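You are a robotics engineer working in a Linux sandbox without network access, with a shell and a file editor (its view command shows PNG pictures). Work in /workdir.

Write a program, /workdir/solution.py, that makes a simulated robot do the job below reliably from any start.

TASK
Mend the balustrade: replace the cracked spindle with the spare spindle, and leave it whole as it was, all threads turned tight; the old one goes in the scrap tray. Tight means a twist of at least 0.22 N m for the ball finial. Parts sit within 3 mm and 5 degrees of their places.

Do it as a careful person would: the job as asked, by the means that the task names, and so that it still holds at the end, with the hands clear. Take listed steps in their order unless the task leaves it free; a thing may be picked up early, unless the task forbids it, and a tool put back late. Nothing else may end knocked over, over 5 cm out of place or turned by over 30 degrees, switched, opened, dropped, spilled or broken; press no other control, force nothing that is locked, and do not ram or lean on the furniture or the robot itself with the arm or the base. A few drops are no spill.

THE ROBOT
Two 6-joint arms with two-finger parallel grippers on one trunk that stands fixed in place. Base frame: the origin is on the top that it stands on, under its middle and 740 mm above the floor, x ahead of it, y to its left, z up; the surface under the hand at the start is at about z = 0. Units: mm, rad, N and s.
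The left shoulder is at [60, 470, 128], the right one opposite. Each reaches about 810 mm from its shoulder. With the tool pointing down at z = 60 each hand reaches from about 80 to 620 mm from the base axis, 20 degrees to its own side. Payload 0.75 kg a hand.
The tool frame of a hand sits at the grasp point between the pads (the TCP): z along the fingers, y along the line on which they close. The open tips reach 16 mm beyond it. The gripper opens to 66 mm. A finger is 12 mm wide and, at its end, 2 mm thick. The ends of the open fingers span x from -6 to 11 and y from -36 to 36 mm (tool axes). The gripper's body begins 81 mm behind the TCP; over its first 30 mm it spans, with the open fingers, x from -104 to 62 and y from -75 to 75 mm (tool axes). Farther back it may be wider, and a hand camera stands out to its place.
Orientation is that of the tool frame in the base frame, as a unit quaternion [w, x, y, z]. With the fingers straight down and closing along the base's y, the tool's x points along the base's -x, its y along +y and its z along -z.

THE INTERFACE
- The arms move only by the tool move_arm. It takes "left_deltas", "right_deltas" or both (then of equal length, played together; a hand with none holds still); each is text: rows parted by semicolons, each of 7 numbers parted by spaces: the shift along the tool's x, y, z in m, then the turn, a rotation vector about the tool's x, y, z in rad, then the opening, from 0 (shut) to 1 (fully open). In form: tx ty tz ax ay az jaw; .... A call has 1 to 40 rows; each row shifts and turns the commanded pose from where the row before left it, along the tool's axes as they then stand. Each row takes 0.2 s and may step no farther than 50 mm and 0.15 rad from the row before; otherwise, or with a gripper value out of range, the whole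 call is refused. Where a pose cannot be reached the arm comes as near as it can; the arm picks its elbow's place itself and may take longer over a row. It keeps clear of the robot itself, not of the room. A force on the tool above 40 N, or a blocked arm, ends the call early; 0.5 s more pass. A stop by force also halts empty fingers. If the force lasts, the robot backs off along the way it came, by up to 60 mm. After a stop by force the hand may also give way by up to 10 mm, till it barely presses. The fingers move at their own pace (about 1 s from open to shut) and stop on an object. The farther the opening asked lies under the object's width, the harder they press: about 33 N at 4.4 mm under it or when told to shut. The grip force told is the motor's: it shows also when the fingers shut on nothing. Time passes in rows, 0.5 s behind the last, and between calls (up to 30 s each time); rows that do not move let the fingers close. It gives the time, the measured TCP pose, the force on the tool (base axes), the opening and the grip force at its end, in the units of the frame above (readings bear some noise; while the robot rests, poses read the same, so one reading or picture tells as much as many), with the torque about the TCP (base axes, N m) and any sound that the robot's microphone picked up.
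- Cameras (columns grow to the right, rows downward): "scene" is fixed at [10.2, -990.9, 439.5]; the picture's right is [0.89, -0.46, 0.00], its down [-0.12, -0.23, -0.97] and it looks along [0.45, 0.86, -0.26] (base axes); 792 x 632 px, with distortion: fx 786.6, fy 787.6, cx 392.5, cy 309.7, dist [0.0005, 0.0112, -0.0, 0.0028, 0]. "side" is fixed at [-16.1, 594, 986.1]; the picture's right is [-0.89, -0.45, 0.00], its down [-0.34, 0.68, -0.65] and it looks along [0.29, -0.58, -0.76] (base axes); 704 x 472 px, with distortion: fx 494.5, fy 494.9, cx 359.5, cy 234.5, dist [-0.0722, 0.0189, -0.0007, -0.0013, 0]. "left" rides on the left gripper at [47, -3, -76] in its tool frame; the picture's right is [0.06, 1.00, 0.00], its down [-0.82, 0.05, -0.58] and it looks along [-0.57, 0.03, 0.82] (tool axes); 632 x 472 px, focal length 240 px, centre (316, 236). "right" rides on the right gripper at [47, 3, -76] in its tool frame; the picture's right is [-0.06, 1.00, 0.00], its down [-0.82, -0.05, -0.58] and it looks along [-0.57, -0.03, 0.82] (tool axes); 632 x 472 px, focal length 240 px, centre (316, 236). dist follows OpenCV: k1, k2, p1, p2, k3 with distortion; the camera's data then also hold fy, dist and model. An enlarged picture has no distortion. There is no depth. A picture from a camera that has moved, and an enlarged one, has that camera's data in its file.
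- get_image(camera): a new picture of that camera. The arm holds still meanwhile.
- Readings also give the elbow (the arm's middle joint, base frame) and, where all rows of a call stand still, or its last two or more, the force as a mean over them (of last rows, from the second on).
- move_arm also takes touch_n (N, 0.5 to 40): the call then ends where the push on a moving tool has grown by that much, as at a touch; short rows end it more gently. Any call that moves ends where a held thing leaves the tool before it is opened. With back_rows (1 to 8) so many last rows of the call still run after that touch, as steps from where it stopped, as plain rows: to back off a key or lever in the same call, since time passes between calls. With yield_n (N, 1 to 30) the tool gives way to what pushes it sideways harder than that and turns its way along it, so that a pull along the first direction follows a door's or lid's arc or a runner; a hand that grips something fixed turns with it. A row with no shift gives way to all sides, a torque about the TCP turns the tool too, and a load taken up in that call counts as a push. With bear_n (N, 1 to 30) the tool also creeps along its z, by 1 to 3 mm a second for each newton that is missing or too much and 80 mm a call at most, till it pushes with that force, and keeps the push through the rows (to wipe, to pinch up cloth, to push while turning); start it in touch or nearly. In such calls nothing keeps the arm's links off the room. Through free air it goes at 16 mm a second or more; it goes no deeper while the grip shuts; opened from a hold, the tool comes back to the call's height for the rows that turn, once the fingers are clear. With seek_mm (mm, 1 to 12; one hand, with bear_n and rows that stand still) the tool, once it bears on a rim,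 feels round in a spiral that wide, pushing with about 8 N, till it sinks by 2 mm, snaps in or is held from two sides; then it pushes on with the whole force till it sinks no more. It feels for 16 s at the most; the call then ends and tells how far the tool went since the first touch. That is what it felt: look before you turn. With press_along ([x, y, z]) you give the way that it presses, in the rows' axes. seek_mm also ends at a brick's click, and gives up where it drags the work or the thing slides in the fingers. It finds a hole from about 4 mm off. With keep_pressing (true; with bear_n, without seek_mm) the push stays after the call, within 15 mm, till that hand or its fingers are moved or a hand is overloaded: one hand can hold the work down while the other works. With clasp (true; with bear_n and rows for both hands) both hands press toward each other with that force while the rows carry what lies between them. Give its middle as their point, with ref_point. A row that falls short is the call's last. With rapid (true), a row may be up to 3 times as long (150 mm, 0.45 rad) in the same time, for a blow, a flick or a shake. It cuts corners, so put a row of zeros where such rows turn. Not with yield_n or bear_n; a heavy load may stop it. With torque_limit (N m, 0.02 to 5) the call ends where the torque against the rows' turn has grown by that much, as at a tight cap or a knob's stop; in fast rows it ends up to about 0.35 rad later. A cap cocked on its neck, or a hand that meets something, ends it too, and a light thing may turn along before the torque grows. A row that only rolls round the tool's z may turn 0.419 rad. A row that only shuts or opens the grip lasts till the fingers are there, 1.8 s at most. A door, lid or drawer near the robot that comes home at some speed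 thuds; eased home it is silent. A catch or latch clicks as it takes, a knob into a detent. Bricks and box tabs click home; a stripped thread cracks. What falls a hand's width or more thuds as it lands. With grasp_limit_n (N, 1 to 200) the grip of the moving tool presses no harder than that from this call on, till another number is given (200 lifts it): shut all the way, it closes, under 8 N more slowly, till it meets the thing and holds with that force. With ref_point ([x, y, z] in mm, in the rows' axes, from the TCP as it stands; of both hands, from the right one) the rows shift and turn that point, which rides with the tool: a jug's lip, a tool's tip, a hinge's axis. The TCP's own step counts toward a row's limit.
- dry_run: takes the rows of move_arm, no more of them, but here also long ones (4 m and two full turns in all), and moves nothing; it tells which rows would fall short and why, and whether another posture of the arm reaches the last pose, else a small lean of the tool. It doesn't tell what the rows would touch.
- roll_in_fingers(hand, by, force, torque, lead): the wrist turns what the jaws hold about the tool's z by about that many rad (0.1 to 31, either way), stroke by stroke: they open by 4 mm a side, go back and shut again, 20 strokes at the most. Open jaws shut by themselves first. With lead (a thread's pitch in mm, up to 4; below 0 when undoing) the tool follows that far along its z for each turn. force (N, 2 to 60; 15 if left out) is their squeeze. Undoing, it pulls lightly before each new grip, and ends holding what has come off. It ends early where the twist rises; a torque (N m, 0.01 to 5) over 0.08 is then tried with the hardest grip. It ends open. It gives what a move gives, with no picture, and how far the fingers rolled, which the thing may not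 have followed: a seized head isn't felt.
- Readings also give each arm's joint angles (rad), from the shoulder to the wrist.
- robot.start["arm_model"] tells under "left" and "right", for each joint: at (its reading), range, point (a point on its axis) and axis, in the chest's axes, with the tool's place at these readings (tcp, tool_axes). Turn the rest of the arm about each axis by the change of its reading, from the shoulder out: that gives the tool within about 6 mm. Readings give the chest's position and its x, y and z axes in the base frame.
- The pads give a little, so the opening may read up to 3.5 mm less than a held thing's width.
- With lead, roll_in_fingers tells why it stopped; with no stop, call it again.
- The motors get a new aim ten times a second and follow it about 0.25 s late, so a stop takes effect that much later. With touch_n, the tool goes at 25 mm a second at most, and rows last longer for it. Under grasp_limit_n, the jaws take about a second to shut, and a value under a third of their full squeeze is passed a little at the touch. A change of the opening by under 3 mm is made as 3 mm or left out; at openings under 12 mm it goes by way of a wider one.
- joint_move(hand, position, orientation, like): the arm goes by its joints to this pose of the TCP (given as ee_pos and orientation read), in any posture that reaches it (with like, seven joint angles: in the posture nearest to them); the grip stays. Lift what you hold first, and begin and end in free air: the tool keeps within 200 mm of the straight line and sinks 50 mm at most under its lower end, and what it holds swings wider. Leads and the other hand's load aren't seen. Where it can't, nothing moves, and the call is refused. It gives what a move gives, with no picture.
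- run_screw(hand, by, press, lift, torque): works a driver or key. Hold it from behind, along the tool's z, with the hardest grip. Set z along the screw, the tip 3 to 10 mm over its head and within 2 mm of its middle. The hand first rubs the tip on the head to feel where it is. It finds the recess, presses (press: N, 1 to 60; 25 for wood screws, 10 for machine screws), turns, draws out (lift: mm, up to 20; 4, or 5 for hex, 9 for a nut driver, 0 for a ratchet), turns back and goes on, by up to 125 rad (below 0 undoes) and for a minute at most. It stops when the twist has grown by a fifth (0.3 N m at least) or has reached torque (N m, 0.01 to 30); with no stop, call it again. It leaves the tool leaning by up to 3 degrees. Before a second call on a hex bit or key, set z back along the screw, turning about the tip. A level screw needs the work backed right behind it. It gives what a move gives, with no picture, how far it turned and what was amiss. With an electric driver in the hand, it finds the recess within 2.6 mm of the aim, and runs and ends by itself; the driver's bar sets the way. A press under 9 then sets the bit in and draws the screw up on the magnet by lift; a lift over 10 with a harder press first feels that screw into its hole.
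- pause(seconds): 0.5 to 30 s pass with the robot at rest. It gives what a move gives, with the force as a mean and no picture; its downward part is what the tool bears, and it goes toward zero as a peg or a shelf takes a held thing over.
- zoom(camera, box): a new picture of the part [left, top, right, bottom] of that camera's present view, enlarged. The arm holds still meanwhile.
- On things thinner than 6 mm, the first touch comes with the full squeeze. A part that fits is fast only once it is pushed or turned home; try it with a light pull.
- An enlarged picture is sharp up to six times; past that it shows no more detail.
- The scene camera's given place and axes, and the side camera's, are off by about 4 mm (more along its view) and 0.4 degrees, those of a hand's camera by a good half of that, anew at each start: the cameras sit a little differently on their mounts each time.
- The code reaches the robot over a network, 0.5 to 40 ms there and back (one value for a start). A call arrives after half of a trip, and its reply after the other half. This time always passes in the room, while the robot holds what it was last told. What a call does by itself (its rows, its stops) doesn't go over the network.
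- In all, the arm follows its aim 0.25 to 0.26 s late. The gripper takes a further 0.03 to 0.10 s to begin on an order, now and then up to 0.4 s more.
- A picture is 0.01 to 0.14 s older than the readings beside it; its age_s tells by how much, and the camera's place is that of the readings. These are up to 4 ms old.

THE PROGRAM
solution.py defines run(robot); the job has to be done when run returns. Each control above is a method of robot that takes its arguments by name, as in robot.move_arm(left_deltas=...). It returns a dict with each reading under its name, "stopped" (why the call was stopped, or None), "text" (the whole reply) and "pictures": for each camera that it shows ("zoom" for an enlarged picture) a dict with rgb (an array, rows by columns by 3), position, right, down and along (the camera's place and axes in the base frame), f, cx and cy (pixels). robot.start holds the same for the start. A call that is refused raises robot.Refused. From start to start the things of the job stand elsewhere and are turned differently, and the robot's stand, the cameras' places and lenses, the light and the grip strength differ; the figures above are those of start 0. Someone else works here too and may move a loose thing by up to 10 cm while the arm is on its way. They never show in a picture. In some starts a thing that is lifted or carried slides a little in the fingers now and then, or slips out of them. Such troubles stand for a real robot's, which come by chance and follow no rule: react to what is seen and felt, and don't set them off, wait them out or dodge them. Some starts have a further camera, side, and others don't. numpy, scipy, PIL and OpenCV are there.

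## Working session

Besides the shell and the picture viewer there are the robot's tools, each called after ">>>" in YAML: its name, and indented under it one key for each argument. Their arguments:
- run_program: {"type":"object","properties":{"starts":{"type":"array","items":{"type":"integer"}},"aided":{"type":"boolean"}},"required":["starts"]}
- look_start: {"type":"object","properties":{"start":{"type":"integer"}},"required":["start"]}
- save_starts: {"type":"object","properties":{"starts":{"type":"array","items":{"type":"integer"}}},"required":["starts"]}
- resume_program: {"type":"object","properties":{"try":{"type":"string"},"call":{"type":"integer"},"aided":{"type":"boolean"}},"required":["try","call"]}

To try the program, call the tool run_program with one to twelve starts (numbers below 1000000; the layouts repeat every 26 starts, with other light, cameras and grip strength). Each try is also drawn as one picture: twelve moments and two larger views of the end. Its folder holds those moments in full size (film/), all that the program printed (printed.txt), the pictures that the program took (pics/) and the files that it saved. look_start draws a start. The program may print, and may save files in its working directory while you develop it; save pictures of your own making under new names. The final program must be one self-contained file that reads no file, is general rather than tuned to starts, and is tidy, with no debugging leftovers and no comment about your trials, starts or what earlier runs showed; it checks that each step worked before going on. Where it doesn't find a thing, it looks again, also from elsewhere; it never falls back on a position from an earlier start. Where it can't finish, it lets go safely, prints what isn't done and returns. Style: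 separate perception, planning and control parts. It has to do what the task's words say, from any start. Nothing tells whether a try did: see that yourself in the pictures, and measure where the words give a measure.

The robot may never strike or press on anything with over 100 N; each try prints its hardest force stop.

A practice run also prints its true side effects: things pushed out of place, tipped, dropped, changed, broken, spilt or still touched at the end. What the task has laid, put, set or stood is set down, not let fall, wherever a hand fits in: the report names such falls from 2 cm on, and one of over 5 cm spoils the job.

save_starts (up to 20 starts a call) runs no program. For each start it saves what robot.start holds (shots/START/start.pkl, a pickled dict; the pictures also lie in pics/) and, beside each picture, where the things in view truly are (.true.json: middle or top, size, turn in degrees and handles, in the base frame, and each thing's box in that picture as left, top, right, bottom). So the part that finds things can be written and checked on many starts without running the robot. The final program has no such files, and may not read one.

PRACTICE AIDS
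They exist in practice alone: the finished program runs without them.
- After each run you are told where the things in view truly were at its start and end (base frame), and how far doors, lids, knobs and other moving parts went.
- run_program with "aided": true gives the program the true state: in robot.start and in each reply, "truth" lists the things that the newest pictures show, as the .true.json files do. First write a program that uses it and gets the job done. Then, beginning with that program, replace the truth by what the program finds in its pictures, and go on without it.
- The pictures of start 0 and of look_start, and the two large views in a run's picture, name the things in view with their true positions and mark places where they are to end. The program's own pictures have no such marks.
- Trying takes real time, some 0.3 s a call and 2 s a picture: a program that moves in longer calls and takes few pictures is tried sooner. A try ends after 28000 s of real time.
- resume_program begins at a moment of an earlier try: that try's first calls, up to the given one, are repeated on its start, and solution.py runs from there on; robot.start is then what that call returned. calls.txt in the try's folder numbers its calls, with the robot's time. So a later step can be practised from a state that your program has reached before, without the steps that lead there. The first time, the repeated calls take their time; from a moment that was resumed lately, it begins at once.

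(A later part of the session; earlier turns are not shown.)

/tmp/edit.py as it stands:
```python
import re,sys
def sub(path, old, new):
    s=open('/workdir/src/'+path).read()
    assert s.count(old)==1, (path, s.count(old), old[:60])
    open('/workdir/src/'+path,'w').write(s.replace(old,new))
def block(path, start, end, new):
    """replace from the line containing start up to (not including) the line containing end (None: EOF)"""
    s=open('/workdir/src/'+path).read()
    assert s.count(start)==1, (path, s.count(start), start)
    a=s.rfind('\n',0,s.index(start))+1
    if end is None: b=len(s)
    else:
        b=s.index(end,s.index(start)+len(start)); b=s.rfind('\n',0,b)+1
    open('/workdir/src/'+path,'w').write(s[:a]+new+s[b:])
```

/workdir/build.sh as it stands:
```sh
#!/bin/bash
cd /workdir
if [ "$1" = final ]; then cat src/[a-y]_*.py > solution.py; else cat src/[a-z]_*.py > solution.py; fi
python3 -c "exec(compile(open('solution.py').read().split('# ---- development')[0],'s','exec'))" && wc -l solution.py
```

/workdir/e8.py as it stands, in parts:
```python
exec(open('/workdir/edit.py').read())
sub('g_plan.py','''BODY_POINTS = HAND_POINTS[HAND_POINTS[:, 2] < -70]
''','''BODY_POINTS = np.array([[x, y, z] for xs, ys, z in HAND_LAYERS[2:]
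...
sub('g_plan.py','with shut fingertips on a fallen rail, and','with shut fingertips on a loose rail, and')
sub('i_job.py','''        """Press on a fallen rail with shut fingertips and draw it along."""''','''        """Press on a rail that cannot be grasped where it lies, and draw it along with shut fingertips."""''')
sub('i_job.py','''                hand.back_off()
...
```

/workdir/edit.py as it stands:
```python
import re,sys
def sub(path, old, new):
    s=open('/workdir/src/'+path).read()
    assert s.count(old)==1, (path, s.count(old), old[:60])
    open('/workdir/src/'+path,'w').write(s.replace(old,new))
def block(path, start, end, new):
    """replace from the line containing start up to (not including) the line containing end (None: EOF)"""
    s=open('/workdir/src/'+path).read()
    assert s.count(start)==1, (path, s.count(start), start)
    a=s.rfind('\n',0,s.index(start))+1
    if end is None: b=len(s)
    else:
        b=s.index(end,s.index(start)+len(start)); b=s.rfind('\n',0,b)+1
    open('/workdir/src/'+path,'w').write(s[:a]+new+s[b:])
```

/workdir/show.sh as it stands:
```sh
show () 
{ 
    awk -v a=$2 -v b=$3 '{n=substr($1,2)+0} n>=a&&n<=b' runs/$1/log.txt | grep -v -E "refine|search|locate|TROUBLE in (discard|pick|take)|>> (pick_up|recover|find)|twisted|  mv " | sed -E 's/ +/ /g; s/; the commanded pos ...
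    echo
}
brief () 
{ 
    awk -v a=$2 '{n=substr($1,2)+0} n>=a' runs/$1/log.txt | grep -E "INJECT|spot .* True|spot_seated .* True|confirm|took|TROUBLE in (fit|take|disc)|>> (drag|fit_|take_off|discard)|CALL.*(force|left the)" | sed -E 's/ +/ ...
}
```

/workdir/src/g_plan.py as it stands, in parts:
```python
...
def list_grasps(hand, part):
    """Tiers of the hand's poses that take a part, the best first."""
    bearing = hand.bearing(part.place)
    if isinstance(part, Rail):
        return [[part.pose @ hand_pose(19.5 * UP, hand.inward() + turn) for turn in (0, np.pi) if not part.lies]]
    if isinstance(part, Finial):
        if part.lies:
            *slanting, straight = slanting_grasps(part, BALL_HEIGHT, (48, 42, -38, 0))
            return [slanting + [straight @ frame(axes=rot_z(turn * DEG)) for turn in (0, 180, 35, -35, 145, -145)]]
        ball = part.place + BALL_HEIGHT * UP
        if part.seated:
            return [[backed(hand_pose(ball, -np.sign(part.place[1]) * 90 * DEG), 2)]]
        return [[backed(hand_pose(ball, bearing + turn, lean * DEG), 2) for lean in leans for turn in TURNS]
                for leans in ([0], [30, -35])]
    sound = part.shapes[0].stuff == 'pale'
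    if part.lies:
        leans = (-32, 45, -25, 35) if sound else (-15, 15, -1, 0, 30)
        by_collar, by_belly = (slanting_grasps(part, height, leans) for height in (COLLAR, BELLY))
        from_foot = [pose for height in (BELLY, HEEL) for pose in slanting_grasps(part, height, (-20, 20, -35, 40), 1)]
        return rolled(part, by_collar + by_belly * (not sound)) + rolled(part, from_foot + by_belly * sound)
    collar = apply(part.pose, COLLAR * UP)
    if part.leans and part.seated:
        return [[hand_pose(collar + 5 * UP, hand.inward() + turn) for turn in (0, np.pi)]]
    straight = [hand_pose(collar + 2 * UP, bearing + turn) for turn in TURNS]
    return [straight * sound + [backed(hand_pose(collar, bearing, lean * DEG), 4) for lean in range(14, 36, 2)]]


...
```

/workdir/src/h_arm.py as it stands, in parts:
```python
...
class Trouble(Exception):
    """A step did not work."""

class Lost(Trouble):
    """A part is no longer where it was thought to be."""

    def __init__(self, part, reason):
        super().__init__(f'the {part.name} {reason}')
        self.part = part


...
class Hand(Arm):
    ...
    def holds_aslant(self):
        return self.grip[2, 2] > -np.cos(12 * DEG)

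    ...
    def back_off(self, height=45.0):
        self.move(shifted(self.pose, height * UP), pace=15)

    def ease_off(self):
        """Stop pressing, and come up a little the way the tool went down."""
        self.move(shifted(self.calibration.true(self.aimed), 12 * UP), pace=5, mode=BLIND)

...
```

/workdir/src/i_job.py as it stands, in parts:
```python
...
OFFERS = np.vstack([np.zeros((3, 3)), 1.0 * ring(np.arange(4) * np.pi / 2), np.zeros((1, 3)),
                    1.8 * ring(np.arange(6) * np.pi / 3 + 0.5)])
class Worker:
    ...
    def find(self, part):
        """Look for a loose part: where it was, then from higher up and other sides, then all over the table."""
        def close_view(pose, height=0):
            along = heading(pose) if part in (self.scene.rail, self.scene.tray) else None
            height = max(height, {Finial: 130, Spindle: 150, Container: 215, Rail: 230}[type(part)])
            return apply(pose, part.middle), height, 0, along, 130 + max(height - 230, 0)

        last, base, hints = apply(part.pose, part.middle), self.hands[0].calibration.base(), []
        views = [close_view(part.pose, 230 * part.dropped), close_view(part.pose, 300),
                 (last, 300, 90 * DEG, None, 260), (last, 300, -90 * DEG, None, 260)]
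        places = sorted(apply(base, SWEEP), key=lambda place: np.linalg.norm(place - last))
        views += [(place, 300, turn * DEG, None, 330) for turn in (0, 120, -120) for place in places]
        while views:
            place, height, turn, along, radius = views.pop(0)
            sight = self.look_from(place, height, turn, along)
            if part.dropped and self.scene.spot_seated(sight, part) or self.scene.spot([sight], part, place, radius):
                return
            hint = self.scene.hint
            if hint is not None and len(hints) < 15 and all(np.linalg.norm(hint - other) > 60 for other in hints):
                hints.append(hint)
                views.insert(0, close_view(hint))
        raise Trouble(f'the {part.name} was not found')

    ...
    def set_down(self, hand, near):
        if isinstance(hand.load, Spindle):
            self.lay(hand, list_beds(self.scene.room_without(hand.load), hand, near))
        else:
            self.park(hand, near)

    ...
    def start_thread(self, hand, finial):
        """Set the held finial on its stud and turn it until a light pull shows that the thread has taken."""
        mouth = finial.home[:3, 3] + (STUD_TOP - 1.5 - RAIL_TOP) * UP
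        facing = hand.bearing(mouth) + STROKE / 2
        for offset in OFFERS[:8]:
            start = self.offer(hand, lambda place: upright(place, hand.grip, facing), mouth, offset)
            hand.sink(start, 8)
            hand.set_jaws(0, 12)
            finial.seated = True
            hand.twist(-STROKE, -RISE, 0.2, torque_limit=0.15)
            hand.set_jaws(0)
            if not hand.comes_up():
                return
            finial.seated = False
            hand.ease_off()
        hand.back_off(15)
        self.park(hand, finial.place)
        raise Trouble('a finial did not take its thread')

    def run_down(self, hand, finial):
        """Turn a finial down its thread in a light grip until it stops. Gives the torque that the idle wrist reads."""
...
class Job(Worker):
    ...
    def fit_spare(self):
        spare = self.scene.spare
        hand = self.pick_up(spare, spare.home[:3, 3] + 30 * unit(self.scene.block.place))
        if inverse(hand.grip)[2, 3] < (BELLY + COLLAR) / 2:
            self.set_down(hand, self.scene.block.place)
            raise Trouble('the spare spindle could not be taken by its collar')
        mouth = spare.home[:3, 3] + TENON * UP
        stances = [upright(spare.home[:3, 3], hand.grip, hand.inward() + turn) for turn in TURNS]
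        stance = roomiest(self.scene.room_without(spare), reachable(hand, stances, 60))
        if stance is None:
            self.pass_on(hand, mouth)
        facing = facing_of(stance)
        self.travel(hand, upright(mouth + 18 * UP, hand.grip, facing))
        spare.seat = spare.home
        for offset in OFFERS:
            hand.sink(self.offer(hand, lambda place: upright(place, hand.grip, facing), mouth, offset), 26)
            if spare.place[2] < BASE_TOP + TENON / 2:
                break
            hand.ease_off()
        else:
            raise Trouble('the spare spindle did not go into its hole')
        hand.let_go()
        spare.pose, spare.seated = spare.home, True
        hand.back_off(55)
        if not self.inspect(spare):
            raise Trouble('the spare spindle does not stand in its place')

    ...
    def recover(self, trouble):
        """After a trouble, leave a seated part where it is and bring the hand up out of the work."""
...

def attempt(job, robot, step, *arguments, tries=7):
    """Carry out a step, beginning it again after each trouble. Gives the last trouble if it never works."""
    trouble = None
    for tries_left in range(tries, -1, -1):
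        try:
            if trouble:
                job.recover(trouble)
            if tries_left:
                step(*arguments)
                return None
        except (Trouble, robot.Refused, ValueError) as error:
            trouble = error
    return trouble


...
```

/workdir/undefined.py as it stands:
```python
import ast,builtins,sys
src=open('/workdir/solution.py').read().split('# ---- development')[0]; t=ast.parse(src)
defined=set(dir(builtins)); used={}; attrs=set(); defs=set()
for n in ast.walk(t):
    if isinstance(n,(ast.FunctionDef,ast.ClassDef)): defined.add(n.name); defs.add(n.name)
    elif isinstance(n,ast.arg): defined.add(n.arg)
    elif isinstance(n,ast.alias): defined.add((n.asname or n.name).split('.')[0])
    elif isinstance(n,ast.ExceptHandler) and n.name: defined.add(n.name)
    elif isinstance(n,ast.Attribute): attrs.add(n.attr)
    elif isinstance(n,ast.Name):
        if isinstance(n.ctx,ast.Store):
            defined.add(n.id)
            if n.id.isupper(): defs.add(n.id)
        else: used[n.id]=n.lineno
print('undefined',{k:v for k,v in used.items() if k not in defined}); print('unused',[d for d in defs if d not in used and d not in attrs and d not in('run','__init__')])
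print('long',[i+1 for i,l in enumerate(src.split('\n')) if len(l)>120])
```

```bash
cd /workdir && cp -r src bak/src_v4b && python3 - <<'E'
exec(open('/workdir/edit.py').read())
sub('i_job.py',"def attempt(job, robot, step, *arguments, tries=7):","def attempt(job, robot, step, *arguments, tries=12):")
sub('g_plan.py',"leans = (-32, 45, -25, 35) if sound","leans = (-32, 34, -25, 27) if sound")
sub('i_job.py',"""            hand.ease_off()
        else:
            raise Trouble('the spare spindle did not go into its hole')""","""            hand.ease_off()
        else:
            if hand.holds_aslant():
                hand.back_off()
                self.set_down(hand, self.scene.block.place)
            raise Trouble('the spare spindle did not go into its hole')""")
E
cat src/z_debug.py | sed -n 1,175p | grep -n -i -A32 "inject" | head -90; ./build.sh && python3 undefined.py; timeout 500 python3 t_lying.py | tail -8
```

```text
118:# starts 1000..1999: the hundreds give the injected drop, for practising recovery
119:_INJECT = {0: ('finial', 'take_off', 'risen'), 1: ('finial', 'take_off', 'half'), 2: ('finial', 'fit_finial', 'above'),
120-           3: ('spare', 'fit_spare', 'risen'), 4: ('spare', 'fit_spare', 'half'), 5: ('finial', 'fit_finial', 'beside'),
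121-           6: ('rail', 'take_off', 'half'), 7: ('rail', 'fit_rail', 'near'), 8: ('cracked', 'discard', 'early'),
122-           9: ('finial', 'fit_finial', 'near'), 11: ('spare', 'fit_spare', 'late'), 12: ('spare', 'fit_spare', 'late')}.get(_START // 100 - 10)
123-def _drop(hand, when):
124:    if _INJECT and not _S.get('done') and hand.load and _INJECT == (hand.load.name.split()[0], _S.get('step'), when):
125:        _S['done'] = True; dbg('INJECT drop', _INJECT, _hp(hand.pose))
126-        hand.robot.move_arm(**{hand.side + '_deltas': '; '.join(['0 0 0 0 0 0 0.8'] * 4)}); hand.set_jaws(0)
127-for _n in ('take_off', 'fit_finial', 'fit_spare', 'fit_rail', 'discard'):
128-    def _mk(fn, _n):
129-        def w(*a): _S['step'] = _n; return fn(*a)
130-        return w
131-    setattr(Job, _n, _mk(getattr(Job, _n), _n))
132-_wrap(Hand, 'rise', lambda out, n0, hand, h: _drop(hand, 'risen'))
133-_wrap(Worker, 'offer', lambda out, n0, job, hand, *a: _drop(hand, 'above'))
134-def _lean(out, n0, job, hand, *a):
135:    if _INJECT and not _S.get('done') and hand.load and _INJECT == (hand.load.name.split()[0], _S.get('step'), 'lean'):
136-        hand.move(shifted(out, -3 * UP), pace=4); tip = apply(hand.load.pose, -TENON * UP); side = 1 if _START % 2 else -1
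137:        hand.move(frame(tip, rot([side * 21 * DEG, 0, 0])) @ frame(-tip) @ shifted(out, -1 * UP), pace=4); _S['done'] = True; dbg('INJECT lean')
138-        hand.set_jaws(40); hand.back_off(45); hand.set_jaws(0)
139-_wrap(Worker, 'offer', _lean)
140-_fit_finial = Job.fit_finial
141-def _beside(job, finial):
142-    global list_grasps, plan_parking
143:    if _INJECT and _INJECT[2] == 'beside' and not _S.get('done'):
144-        _S['done'] = True; lg, pp = list_grasps, plan_parking
145-        list_grasps = lambda hand, part: [[p for p in sum(lg(hand, part), []) if 0.4 < (p[:3, 2] @ rot_z(facing_of(p))[:, 0]) * (1 if _START % 2 else -1)]]
146-        hand = job.pick_up(finial, finial.home[:3, 3]); list_grasps = lg
147-        plan_parking = lambda room, hand, part, grip, near: upright(np.array([-60, finial.home[1, 3] * 0.6, 0]), grip, 0 if _START % 2 else np.pi)
148:        if not hand.reaches(plan_parking(0, 0, 0, hand.grip, 0)): dbg('INJECT out of reach')
149:        job.park(hand, finial.place); plan_parking = pp; finial.dropped = False; dbg('INJECT beside')
150-    return _fit_finial(job, finial)
151-Job.fit_finial = _beside
152-_travel = Worker.travel
153-def _t(job, hand, pose, *a):
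154:    if _INJECT and not _S.get('done') and hand.load and _INJECT[:2] == (hand.load.name.split()[0], _S.get('step')) and _INJECT[2] in ('half', 'near', 'early', 'late'):
155-        route = plan_route(job.scene.room_without(hand.load), hand, pose)
156-        way = [p for a_, b in zip([hand.pose, *route], [*route, pose]) for p in hand.line(a_, b)]
157:        k = len(way) - 2 - (_START % 3 if _START < 2200 else 4 + _START % 9) if _INJECT[2] == 'late' else int(len(way) * {'half': 0.5, 'near': 0.8, 'early': 0.1}[_INJECT[2]])
158:        hand.move(*way[:k + 1], pace=22); _S['done'] = True; dbg('INJECT drop', _INJECT, _hp(hand.pose))
159-        hand.opening = hand.load.width + 14; hand.move(*way[k + 1:k + 6], pace=22); hand.set_jaws(0)
160-    return _travel(job, hand, pose, *a)
161-Worker.travel = _t
162-if 2100 <= _START < 2300:
163-    _steps = Job.steps
164-    def _short(job):
165-        for s in _steps(job):
166-            if s[0] == 'put the rail back': job.through = True; return
167-            yield s
168-    Job.steps = _short
169-_run = run
170-def run(robot):
171-    try: _run(_Proxy(robot))
172-    except Exception:
173-        dbg(traceback.format_exc()); print(traceback.format_exc()[-200:])
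174-    dbg('CPU total %.0f most %.0f' % (sum(c[0] for c in _CPU), max(c[0] for c in _CPU))); dbg('END', _truth()); cv2.imwrite('end.jpg', robot.get_image(camera='scene')['pictures']['scene']['rgb'][..., ::-1])
175-    pickle.dump(_SIGHTS, open('sights.pkl', 'wb'))
2296 solution.py
undefined {}
unused []
long []
0 none: head [-36.  66.] foot [-15. -56.]
2 none: head [  32. -120.] foot [-0.  0.]
7 none: head [48. 58.] foot [  5. -58.]
{'base': '62 poses, 59 with a grasp, 11 of them touching', 'shifted': '63 poses, 63 with a grasp, 0 of them touching', 'table': '98 poses, 98 with a grasp, 0 of them touching'} 130 s
```

>>> run_program:
  starts: [2120,2101,2114,2131,2135,2146,2221,2230]
  aided: true

```text
start 2120: the program ran to its end; ended at 10555 s after 4705 calls; force stops 0; side effects: gallery spindle2 on the floor; picture: runs/040_start2120/film.png
truly, at the start (base frame, mm): spindle middle [285.0, 37.0, 71.0], turned -90.0 degrees; spindle middle [285.0, -21.0, 71.0], turned -90.0 degrees; spare spindle middle [218.0, -281.0, 75.0], turned -104.0 degrees; spindle middle [285.0, -137.0, 71.0], turned -90.0 degrees; top rail middle [285.0, -50.0, 130.0], turned -90.0 degrees; ball finial middle [285.0, 95.0, 159.0], turned -90.0 degrees; ball finial middle [285.0, -195.0, 159.0], turned -90.0 degrees; cracked spindle middle [285.0, -79.0, 71.0], turned -90.0 degrees; gallery scrap top [285.0, 295.0, 4.0], turned -90.0 degrees; drilled block middle [218.0, -281.0, 13.0], turned -104.0 degrees; scrap tray middle [285.0, 295.0, 18.0], turned -90.0 degrees
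truly, at the end (base frame, mm): spindle middle [285.0, 37.0, 71.0], turned -90.0 degrees; spindle middle [285.0, -21.0, 71.0], turned -90.0 degrees; spare spindle middle [-298.0, 185.0, -730.0], turned 22.0 degrees; spindle middle [285.0, -137.0, 71.0], turned -90.0 degrees; top rail middle [438.0, -128.0, 8.0], turned -90.0 degrees; ball finial middle [139.0, 102.0, 22.0], turned -14.0 degrees; ball finial middle [328.0, -349.0, 22.0], turned -1.0 degrees; cracked spindle middle [284.0, 299.0, 14.0], turned -3.0 degrees; gallery scrap top [285.0, 295.0, 4.0], turned -90.0 degrees; drilled block middle [217.0, -281.0, 13.0], turned -104.0 degrees; scrap tray middle [285.0, 295.0, 18.0], turned -90.0 degrees
Not done: fit the spare spindle, as the spare spindle was not found.
Not done: the later steps, so the balustrade is not mended.

start 2101: the program ran to its end; ended at 852 s after 483 calls; force stops 0; side effects: none; picture: runs/040_start2101/film.png
truly, at the start (base frame, mm): spindle middle [235.0, -13.0, 71.0], turned -90.0 degrees; spindle middle [235.0, -71.0, 71.0], turned -90.0 degrees; spare spindle middle [191.0, -375.0, 75.0], turned -100.0 degrees; spindle middle [235.0, -187.0, 71.0], turned -90.0 degrees; top rail middle [235.0, -100.0, 130.0], turned -90.0 degrees; ball finial middle [235.0, 45.0, 159.0], turned -90.0 degrees; ball finial middle [235.0, -245.0, 159.0], turned -90.0 degrees; cracked spindle middle [235.0, -129.0, 71.0], turned -90.0 degrees; gallery scrap top [235.0, 245.0, 4.0], turned -90.0 degrees; leaflet middle [471.0, -421.0, 133.0], turned -82.0 degrees; drilled block middle [191.0, -375.0, 13.0], turned -100.0 degrees; scrap tray middle [235.0, 245.0, 18.0], turned -90.0 degrees
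truly, at the end (base frame, mm): spindle middle [235.0, -13.0, 71.0], turned -90.0 degrees; spindle middle [235.0, -71.0, 71.0], turned -90.0 degrees; spare spindle middle [235.0, -129.0, 71.0], turned 99.0 degrees; spindle middle [235.0, -187.0, 71.0], turned -90.0 degrees; top rail middle [87.0, -148.0, 8.0], turned -110.0 degrees; ball finial middle [379.0, 113.0, 22.0], turned -16.0 degrees; ball finial middle [388.0, -107.0, 22.0], turned 27.0 degrees; cracked spindle middle [234.0, 250.0, 14.0], turned -3.0 degrees; gallery scrap top [235.0, 244.0, 4.0], turned -90.0 degrees; drilled block middle [191.0, -375.0, 13.0], turned -100.0 degrees; leaflet middle [471.0, -421.0, 133.0], turned -82.0 degrees; scrap tray middle [235.0, 244.0, 18.0], turned -90.0 degrees

start 2114: the program ran to its end; ended at 781 s after 457 calls; force stops 0; side effects: none; picture: runs/040_start2114/film.png
truly, at the start (base frame, mm): spindle middle [235.0, -13.0, 71.0], turned -90.0 degrees; spindle middle [235.0, -71.0, 71.0], turned -90.0 degrees; spare spindle middle [309.0, -367.0, 75.0], turned -96.0 degrees; spindle middle [235.0, -187.0, 71.0], turned -90.0 degrees; top rail middle [235.0, -100.0, 130.0], turned -90.0 degrees; ball finial middle [235.0, 45.0, 159.0], turned -90.0 degrees; ball finial middle [235.0, -245.0, 159.0], turned -90.0 degrees; cracked spindle middle [235.0, -129.0, 71.0], turned -90.0 degrees; gallery scrap top [235.0, 245.0, 4.0], turned -90.0 degrees; drilled block middle [309.0, -367.0, 13.0], turned -96.0 degrees; leaflet middle [481.0, -431.0, 133.0], turned -90.0 degrees; scrap tray middle [235.0, 245.0, 18.0], turned -90.0 degrees
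truly, at the end (base frame, mm): spindle middle [235.0, -13.0, 71.0], turned -90.0 degrees; spindle middle [235.0, -71.0, 71.0], turned -89.0 degrees; spare spindle middle [235.0, -129.0, 71.0], turned -45.0 degrees; spindle middle [235.0, -187.0, 71.0], turned -90.0 degrees; top rail middle [98.0, -148.0, 8.0], turned -110.0 degrees; ball finial middle [389.0, 82.0, 22.0], turned -13.0 degrees; ball finial middle [388.0, -117.0, 22.0], turned 28.0 degrees; cracked spindle middle [234.0, 252.0, 14.0], turned -3.0 degrees; gallery scrap top [235.0, 244.0, 4.0], turned -90.0 degrees; drilled block middle [309.0, -367.0, 13.0], turned -96.0 degrees; leaflet middle [481.0, -431.0, 133.0], turned -90.0 degrees; scrap tray middle [235.0, 244.0, 18.0], turned -90.0 degrees

start 2131: the program ran to its end; ended at 718 s after 420 calls; force stops 0; side effects: none; picture: runs/040_start2131/film.png
truly, at the start (base frame, mm): spindle middle [135.0, -13.0, 71.0], turned -90.0 degrees; spindle middle [135.0, -71.0, 71.0], turned -90.0 degrees; spare spindle middle [209.0, -430.0, 75.0], turned -103.0 degrees; spindle middle [135.0, -187.0, 71.0], turned -90.0 degrees; top rail middle [135.0, -100.0, 130.0], turned -90.0 degrees; ball finial middle [135.0, 45.0, 159.0], turned -90.0 degrees; ball finial middle [135.0, -245.0, 159.0], turned -90.0 degrees; cracked spindle middle [135.0, -129.0, 71.0], turned -90.0 degrees; gallery scrap top [135.0, 245.0, 4.0], turned -90.0 degrees; leaflet middle [458.0, -339.0, 133.0], turned -72.0 degrees; drilled block middle [209.0, -430.0, 13.0], turned -103.0 degrees; scrap tray middle [135.0, 245.0, 18.0], turned -90.0 degrees
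truly, at the end (base frame, mm): spindle middle [135.0, -13.0, 71.0], turned -90.0 degrees; spindle middle [135.0, -71.0, 71.0], turned -89.0 degrees; spare spindle middle [135.0, -129.0, 71.0], turned -14.0 degrees; spindle middle [135.0, -187.0, 71.0], turned -90.0 degrees; top rail middle [-51.0, -229.0, 8.0], turned -130.0 degrees; ball finial middle [287.0, 41.0, 22.0], turned -18.0 degrees; ball finial middle [288.0, -59.0, 22.0], turned 36.0 degrees; cracked spindle middle [134.0, 266.0, 14.0], turned 177.0 degrees; gallery scrap top [135.0, 245.0, 4.0], turned -90.0 degrees; drilled block middle [209.0, -430.0, 13.0], turned -103.0 degrees; leaflet middle [458.0, -339.0, 133.0], turned -72.0 degrees; scrap tray middle [135.0, 245.0, 18.0], turned -90.0 degrees

start 2135: the program ran to its end; ended at 1139 s after 781 calls; force stops 0; side effects: none; picture: runs/040_start2135/film.png
truly, at the start (base frame, mm): spindle middle [285.0, 87.0, 71.0], turned -90.0 degrees; spindle middle [285.0, 29.0, 71.0], turned -90.0 degrees; spare spindle middle [348.0, -303.0, 75.0], turned -123.0 degrees; spindle middle [285.0, -87.0, 71.0], turned -90.0 degrees; top rail middle [285.0, 0.0, 130.0], turned -90.0 degrees; ball finial middle [285.0, 145.0, 159.0], turned -90.0 degrees; ball finial middle [285.0, -145.0, 159.0], turned -90.0 degrees; cracked spindle middle [285.0, -29.0, 71.0], turned -90.0 degrees; gallery scrap top [285.0, 345.0, 4.0], turned -90.0 degrees; drilled block middle [348.0, -303.0, 13.0], turned -123.0 degrees; scrap tray middle [285.0, 345.0, 18.0], turned -90.0 degrees
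truly, at the end (base frame, mm): spindle middle [285.0, 87.0, 71.0], turned -90.0 degrees; spindle middle [285.0, 29.0, 71.0], turned -90.0 degrees; spare spindle middle [285.0, -29.0, 71.0], turned 176.0 degrees; spindle middle [285.0, -87.0, 71.0], turned -90.0 degrees; top rail middle [158.0, -68.0, 8.0], turned -90.0 degrees; ball finial middle [439.0, 142.0, 22.0], turned -17.0 degrees; ball finial middle [437.0, -148.0, 22.0], turned -12.0 degrees; cracked spindle middle [284.0, 350.0, 14.0], turned -1.0 degrees; gallery scrap top [285.0, 345.0, 4.0], turned -90.0 degrees; scrap tray middle [285.0, 345.0, 18.0], turned -90.0 degrees; drilled block middle [348.0, -303.0, 13.0], turned -123.0 degrees

start 2146: the program ran to its end; ended at 683 s after 403 calls; force stops 0; side effects: none; picture: runs/040_start2146/film.png
truly, at the start (base frame, mm): spindle middle [285.0, 37.0, 71.0], turned -90.0 degrees; spindle middle [285.0, -21.0, 71.0], turned -90.0 degrees; spare spindle middle [218.0, -281.0, 75.0], turned -104.0 degrees; spindle middle [285.0, -137.0, 71.0], turned -90.0 degrees; top rail middle [285.0, -50.0, 130.0], turned -90.0 degrees; ball finial middle [285.0, 95.0, 159.0], turned -90.0 degrees; ball finial middle [285.0, -195.0, 159.0], turned -90.0 degrees; cracked spindle middle [285.0, -79.0, 71.0], turned -90.0 degrees; gallery scrap top [285.0, 295.0, 4.0], turned -90.0 degrees; drilled block middle [218.0, -281.0, 13.0], turned -104.0 degrees; scrap tray middle [285.0, 295.0, 18.0], turned -90.0 degrees
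truly, at the end (base frame, mm): spindle middle [285.0, 37.0, 71.0], turned -90.0 degrees; spindle middle [285.0, -21.0, 71.0], turned -90.0 degrees; spare spindle middle [285.0, -79.0, 71.0], turned -86.0 degrees; spindle middle [285.0, -137.0, 71.0], turned -90.0 degrees; top rail middle [437.0, -127.0, 8.0], turned -90.0 degrees; ball finial middle [138.0, 101.0, 22.0], turned -15.0 degrees; ball finial middle [327.0, -348.0, 22.0], turned -13.0 degrees; cracked spindle middle [284.0, 299.0, 14.0], turned -2.0 degrees; gallery scrap top [285.0, 295.0, 4.0], turned -90.0 degrees; drilled block middle [218.0, -281.0, 13.0], turned -104.0 degrees; scrap tray middle [285.0, 295.0, 18.0], turned -90.0 degrees

start 2221: the program ran to its end; ended at 720 s after 420 calls; force stops 0; side effects: none; picture: runs/040_start2221/film.png
truly, at the start (base frame, mm): spindle middle [285.0, 37.0, 71.0], turned -90.0 degrees; spindle middle [285.0, -21.0, 71.0], turned -90.0 degrees; spare spindle middle [148.0, -244.0, 75.0], turned -64.0 degrees; spindle middle [285.0, -137.0, 71.0], turned -90.0 degrees; top rail middle [285.0, -50.0, 130.0], turned -90.0 degrees; ball finial middle [285.0, 95.0, 159.0], turned -90.0 degrees; ball finial middle [285.0, -195.0, 159.0], turned -90.0 degrees; cracked spindle middle [285.0, -79.0, 71.0], turned -90.0 degrees; gallery scrap top [285.0, 295.0, 4.0], turned -90.0 degrees; drilled block middle [148.0, -244.0, 13.0], turned -64.0 degrees; scrap tray middle [285.0, 295.0, 18.0], turned -90.0 degrees
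truly, at the end (base frame, mm): spindle middle [285.0, 37.0, 71.0], turned -90.0 degrees; spindle middle [285.0, -21.0, 71.0], turned -90.0 degrees; spare spindle middle [284.0, -79.0, 71.0], turned -163.0 degrees; spindle middle [285.0, -137.0, 71.0], turned -90.0 degrees; top rail middle [158.0, 12.0, 8.0], turned -90.0 degrees; ball finial middle [438.0, 131.0, 22.0], turned -13.0 degrees; ball finial middle [296.0, -337.0, 22.0], turned -14.0 degrees; cracked spindle middle [284.0, 300.0, 14.0], turned -3.0 degrees; gallery scrap top [285.0, 295.0, 4.0], turned -90.0 degrees; scrap tray middle [285.0, 295.0, 18.0], turned -90.0 degrees; drilled block middle [148.0, -244.0, 13.0], turned -64.0 degrees; leaflet middle [593.0, -407.0, 133.0], turned -79.0 degrees

start 2230: the program ran to its end; ended at 703 s after 407 calls; force stops 0; side effects: none; picture: runs/040_start2230/film.png
truly, at the start (base frame, mm): spindle middle [285.0, 37.0, 71.0], turned -90.0 degrees; spindle middle [285.0, -21.0, 71.0], turned -90.0 degrees; spare spindle middle [383.0, -378.0, 75.0], turned -123.0 degrees; spindle middle [285.0, -137.0, 71.0], turned -90.0 degrees; top rail middle [285.0, -50.0, 130.0], turned -90.0 degrees; ball finial middle [285.0, 95.0, 159.0], turned -90.0 degrees; ball finial middle [285.0, -195.0, 159.0], turned -90.0 degrees; cracked spindle middle [285.0, -79.0, 71.0], turned -90.0 degrees; gallery scrap top [285.0, 295.0, 4.0], turned -90.0 degrees; scrap tray middle [285.0, 295.0, 18.0], turned -90.0 degrees; drilled block middle [383.0, -378.0, 13.0], turned -123.0 degrees
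truly, at the end (base frame, mm): spindle middle [285.0, 37.0, 71.0], turned -90.0 degrees; spindle middle [285.0, -21.0, 71.0], turned -90.0 degrees; spare spindle middle [285.0, -79.0, 71.0], turned 41.0 degrees; spindle middle [285.0, -137.0, 71.0], turned -90.0 degrees; top rail middle [157.0, -68.0, 8.0], turned -90.0 degrees; ball finial middle [429.0, 161.0, 22.0], turned -13.0 degrees; ball finial middle [437.0, -148.0, 22.0], turned -25.0 degrees; cracked spindle middle [284.0, 300.0, 14.0], turned -3.0 degrees; gallery scrap top [285.0, 295.0, 4.0], turned -90.0 degrees; scrap tray middle [285.0, 295.0, 18.0], turned -90.0 degrees; drilled block middle [383.0, -378.0, 13.0], turned -123.0 degrees
```

```bash
cd /workdir && . ./show.sh && brief 040_start2120 300 50; echo; brief 040_start2135 300 40
```

```text
[312] took cracked spindle gap 16.9 grip [22.8 -0. 91.2] rv[ -93.8 -139.2 11.7] [1. 0.9 0.7 0.8 0.8 0.8]
[324] spot tray True [ -0.3 345.3 0. ] rv[ 0. 0. -0.] tilt 0 mid [ -0.3 345.3 16.5] scrap tray [ 0. 345. 18.] yaw -90.0 tilt 0
[339] spot tray True [ -0. 345.3 0. ] rv[ 0. 0. -0.1] tilt 0 mid [ -0. 345.3 16.5] scrap tray [ 0. 345. 18.] yaw -90.0 tilt 0
[342] spot cracked spindle True [ 0.2 300.3 11.8] rv[-91. -0.3 0.3] tilt 91 mid [ -0.1 349.3 10.9] cracked spindle [ -1. 349. 14.] yaw -3.0 tilt 91
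[342] >> fit_spare
[346] spot block with the spare True [ -67. -230.4 0. ] rv[ 0. 0. -14.2] tilt 0 mid [ -67. -230.4 68.5] spare spindle [ -67. -231. 75.] yaw -104.0 tilt 0
[350] confirm block with the spare True [ -66.9 -230.3 0. ] rv[ 0. 0. -14.3] tilt 0 mid [ -66.9 -230.3 68.5] spare spindle [ -67. -231. 75.] yaw -104.0 tilt 0
[356] took spare spindle gap 16.9 grip [-0.4 -1. 94.5] rv[-94.6 152.8 0.1] [1.2 1.1 1. 1.1 0.8 0.6]
[364] INJECT drop ('spare', 'fit_spare', 'late') [ -1.5 -27.5 186.2] face 90.2 tilt 0.9
[366] TROUBLE in fit_spare the spare spindle slipped out of the fingers
[368] >> fit_spare
[765] TROUBLE in fit_spare the spare spindle was not found
[767] >> fit_spare
[1157] TROUBLE in fit_spare the spare spindle was not found
[1159] >> fit_spare
[1556] TROUBLE in fit_spare the spare spindle was not found
[1558] >> fit_spare
[1946] TROUBLE in fit_spare the spare spindle was not found
[1948] >> fit_spare
[2342] TROUBLE in fit_spare the spare spindle was not found
[2344] >> fit_spare
[2738] TROUBLE in fit_spare the spare spindle was not found
[2740] >> fit_spare
[3130] TROUBLE in fit_spare the spare spindle was not found
[3132] >> fit_spare
[3521] TROUBLE in fit_spare the spare spindle was not found
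[3523] >> fit_spare
[3917] TROUBLE in fit_spare the spare spindle was not found
[3919] >> fit_spare
[4312] TROUBLE in fit_spare the spare spindle was not found
[4314] >> fit_spare
[4699] TROUBLE in fit_spare the spare spindle was not found

[308] spot tray True [ -0.3 345.5 0. ] rv[ 0. 0. -0.1] tilt 0 mid [ -0.3 345.5 16.5] scrap tray [ 0. 345. 18.] yaw -90.0 tilt 0
[323] spot tray True [ -0.3 345.4 0. ] rv[ 0. 0. -0.1] tilt 0 mid [ -0.3 345.4 16.5] scrap tray [ 0. 345. 18.] yaw -90.0 tilt 0
[326] spot cracked spindle True [ 1. 301.3 13. ] rv[-92.1 -1.5 1.5] tilt 92 mid [ -0.6 350.3 11.2] cracked spindle [ -1. 350. 14.] yaw -1.0 tilt 91
[326] >> fit_spare
[330] spot block with the spare True [ 63.8 -302.2 0. ] rv[ 0. 0. -33.7] tilt 0 mid [ 63.8 -302.2 68.5] spare spindle [ 63. -303. 75.] yaw -123.0 tilt 0
[335] confirm block with the spare True [ 64. -302.2 0. ] rv[ 0. 0. -33.6] tilt 0 mid [ 64. -302.2 68.5] spare spindle [ 63. -303. 75.] yaw -123.0 tilt 0
[341] took spare spindle gap 17.1 grip [ 0.1 0. 95. ] rv[-94.7 153. -0.2] [0.8 0.9 0.9 0.6 1.2 0.6]
[349] INJECT drop ('spare', 'fit_spare', 'late') [ 1.5 -27.1 185.7] face 90.4 tilt 1.6
[351] TROUBLE in fit_spare the spare spindle slipped out of the fingers
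[353] >> fit_spare
[356] spot spare spindle True [-32.4 -27.5 31.5] rv[-73.9 -69. 64.5] tilt 94 mid [-81.1 -24.1 28.3] spare spindle [-81. -24. 26.] yaw -94.0 tilt 91
[374] confirm spare spindle True [-32.7 -27.9 28.2] rv[-73.5 -69. 64.9] tilt 93 mid [-81.5 -24.7 25.4] spare spindle [-81. -24. 26.] yaw -94.0 tilt 91
[381] TROUBLE in fit_spare the spare spindle did not come between the fingers
[383] >> fit_spare
[388] spot spare spindle True [-32.5 -27. 24.7] rv[-66.4 -63.2 69.9] tilt 84 mid [-81.2 -24.7 29.5] spare spindle [-81. -24. 26.] yaw -94.0 tilt 91
[404] confirm spare spindle True [-32.7 -27.5 26.4] rv[-68.6 -65.2 68.6] tilt 87 mid [-81.5 -25.1 28.8] spare spindle [-81. -24. 26.] yaw -94.0 tilt 91
[411] TROUBLE in fit_spare the spare spindle did not come between the fingers
[413] >> fit_spare
[418] spot spare spindle True [-32.6 -27.4 25.9] rv[-67.7 -64.2 69. ] tilt 86 mid [-81.4 -24.9 29.3] spare spindle [-81. -24. 26.] yaw -94.0 tilt 91
[422] confirm spare spindle True [-33.2 -27.3 26.9] rv[-71.1 -66.6 66.7] tilt 90 mid [-82.1 -24.2 26.9] spare spindle [-81. -24. 26.] yaw -94.0 tilt 91
[428] took spare spindle gap 18.8 grip [-23.3 -0.7 28.6] rv[93.9 93.4 49.7] [1. 1. 1.7 0.9 1.8 0.9]
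[449] TROUBLE in fit_spare the spare spindle could not be taken by its collar
[451] >> fit_spare
[454] spot spare spindle True [ -28.2 -348.9 8.6] rv[-89.6 -1. 1. ] tilt 90 mid [ -29.2 -299.9 8.9] spare spindle [ -29. -301. 10.] yaw -179.0 tilt 91
[460] confirm spare spindle True [ -27.7 -349.1 9.9] rv[-90.9 -1. 1. ] tilt 91 mid [ -28.7 -300.1 9.1] spare spindle [ -29. -301. 10.] yaw -179.0 tilt 91
[466] took spare spindle gap 17.4 grip [84.2 -0.6 50.3] rv[ 74.3 -94.2 -47.4] [1.3 0.9 1.8 1.1 1.8 0.7]
[628] TROUBLE in fit_spare the spare spindle did not go into its hole
[630] >> fit_spare
[633] spot spare spindle True [ -36.1 -260.1 9.6] rv[ -0.3 126.9 -127.4] tilt 90 mid [ -35.9 -309.1 9.8] spare spindle [ -36. -310. 10.] yaw -2.0 tilt 91
[639] confirm spare spindle True [ -35.7 -260.6 12.2] rv[ -0.5 128.9 -125.2] tilt 92 mid [ -35.4 -309.6 10.7] spare spindle [ -36. -310. 10.] yaw -2.0 tilt 91
[645] took spare spindle gap 16.8 grip [80.7 1. 54.8] rv[ 90.9 -90.7 -52. ] [1.3 1. 1.2 1.3 1.4 0.8]
[779] spot_seated spare spindle True [ 0.1 -28.7 22.3] rv[0. 0. 0.] tilt 0 mid [ 0.1 -28.7 71.3] spare spindle [ 0. -29. 71.] yaw 176.0 tilt 0
```

```bash
cd /workdir && python3 - <<'E'
exec(open('/workdir/edit.py').read())
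sub('h_arm.py','''class Lost(Trouble):''','''class Missing(Trouble):
    """A part was looked for all over the table in vain."""


class Lost(Trouble):''')
sub('i_job.py',"raise Trouble(f'the {part.name} was not found')","raise Missing(f'the {part.name} was not found')")
sub('i_job.py','''    trouble = None
    for tries_left in range(tries, -1, -1):
        try:
            if trouble:
                job.recover(trouble)
            if tries_left:
                step(*arguments)
                return None
        except (Trouble, robot.Refused, ValueError) as error:
            trouble = error
    return trouble
''','''    troubles = []
    for count in range(tries + 1):
        try:
            if troubles:
                job.recover(troubles[-1])
            if count == tries or sum(isinstance(trouble, Missing) for trouble in troubles) > 1:
                break
            step(*arguments)
            return None
        except (Trouble, robot.Refused, ValueError) as error:
            troubles.append(error)
    return troubles[-1]
''')
E
./build.sh final && python3 undefined.py && cp solution.py bak/final_v5.py && rm -rf bak/src_v5 && cp -r src bak/src_v5; . ./show.sh; show 040_start2135 474 530 210 | head -50
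```

```text
2126 solution.py
undefined {}
unused []
long []
[478] >> offer right
[480] load spare [ -1. -29.4 47. ] rv[ -1.1 1.2 -108. ] corr [ 0.4 -0. -0.9] [ 0.2 1.2 -0. ] mid [ 0.2 -29.6 96. ] spare spindle [ 1. -30. 95.] yaw 89.0 tilt 2
[487] >> offer right
[489] load spare [ 0.5 -30.5 47.5] rv[ -0.4 -0.5 -108.3] corr [-0.5 -0.4 1. ] [ 0.6 -0.4 -0. ] mid [ 0.5 -30. 96.5] spare spindle [ 1. -30. 96.] yaw 89.0 tilt 4
[497] >> offer right
[499] load spare [ -2.2 -27.4 48.6] rv[ -0.7 2.3 -107.6] corr [ 0.8 0.5 -2.5] [-0.6 1.8 0. ] mid [ -0.8 -28.5 97.6] spare spindle [ 0. -29. 97.] yaw 89.0 tilt 2
[506] >> offer right
[508] load spare [ 0.5 -29.8 49.8] rv[ -0.5 0.6 -108.3] corr [ 0. -0.3 -0.1] [ 0.3 0.5 -0. ] mid [ 1.1 -29.9 98.8] spare spindle [ 1. -30. 98.] yaw 88.0 tilt 4
[516] >> offer right
[518] load spare [ 0.3 -28.6 51. ] rv[ 0.1 0.1 -107.9] corr [0. 0. 0.] [ 0. -0. 0.] mid [ 0.3 -28.8 100. ] spare spindle [ 0. -28. 100.] yaw 89.0 tilt 4
[526] >> offer right
[528] load spare [ -4.1 -27.6 47.5] rv[ -1.9 3.7 -108.6] corr [ 1.1 -0.2 -4.3] [0.5 3.5 0. ] mid [ -1.4 -29. 96.4] spare spindle [ -1. -29. 96.] yaw 88.0 tilt 3
```

```bash
cd /workdir && python3 - <<'E'
exec(open('/workdir/edit.py').read())
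sub('i_job.py','''        spare.seat = spare.home
        for offset in OFFERS:
''','''        spare.seat = spare.home
        for offset in OFFERS * (2.5 if hand.holds_aslant() else 1):
''')
E
./build.sh final && python3 undefined.py && cp solution.py bak/final_v5.py && rm -rf bak/src_v5 && cp -r src bak/src_v5; grep -c -i -E "dbg|truth|INJECT|pickle|open\(" solution.py; sed -n 1,30p solution.py
```

```text
2126 solution.py
undefined {}
unused []
long []
0
"""Mend the balustrade: swap the cracked spindle for the spare one.

The finials are unscrewed and the rail is lifted off; the cracked spindle is laid in the scrap tray and the spare
takes its place; then the rail goes back and the finials are turned tight.

The file has four parts (geometry, perception, planning and control), followed by the job itself. Lengths are in mm.
Poses are 4 x 4 matrices in the work frame, which lies on the table under the rail's middle, with y along the rail.
A reading is the tool's pose as the motors tell it, in the robot's base frame; the hand cameras show the true one.
"""
import numpy as np
import cv2
from scipy.spatial.transform import Rotation

# ======================================================================================
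# Geometry
# ======================================================================================

UP = np.array([0.0, 0.0, 1.0])
DEG = np.pi / 180


def unit(v):
    v = np.asarray(v, float)
    return v / np.maximum(np.linalg.norm(v, axis=-1, keepdims=True), 1e-12)


def rot(vector):
    return cv2.Rodrigues(np.asarray(vector, float))[0]
```

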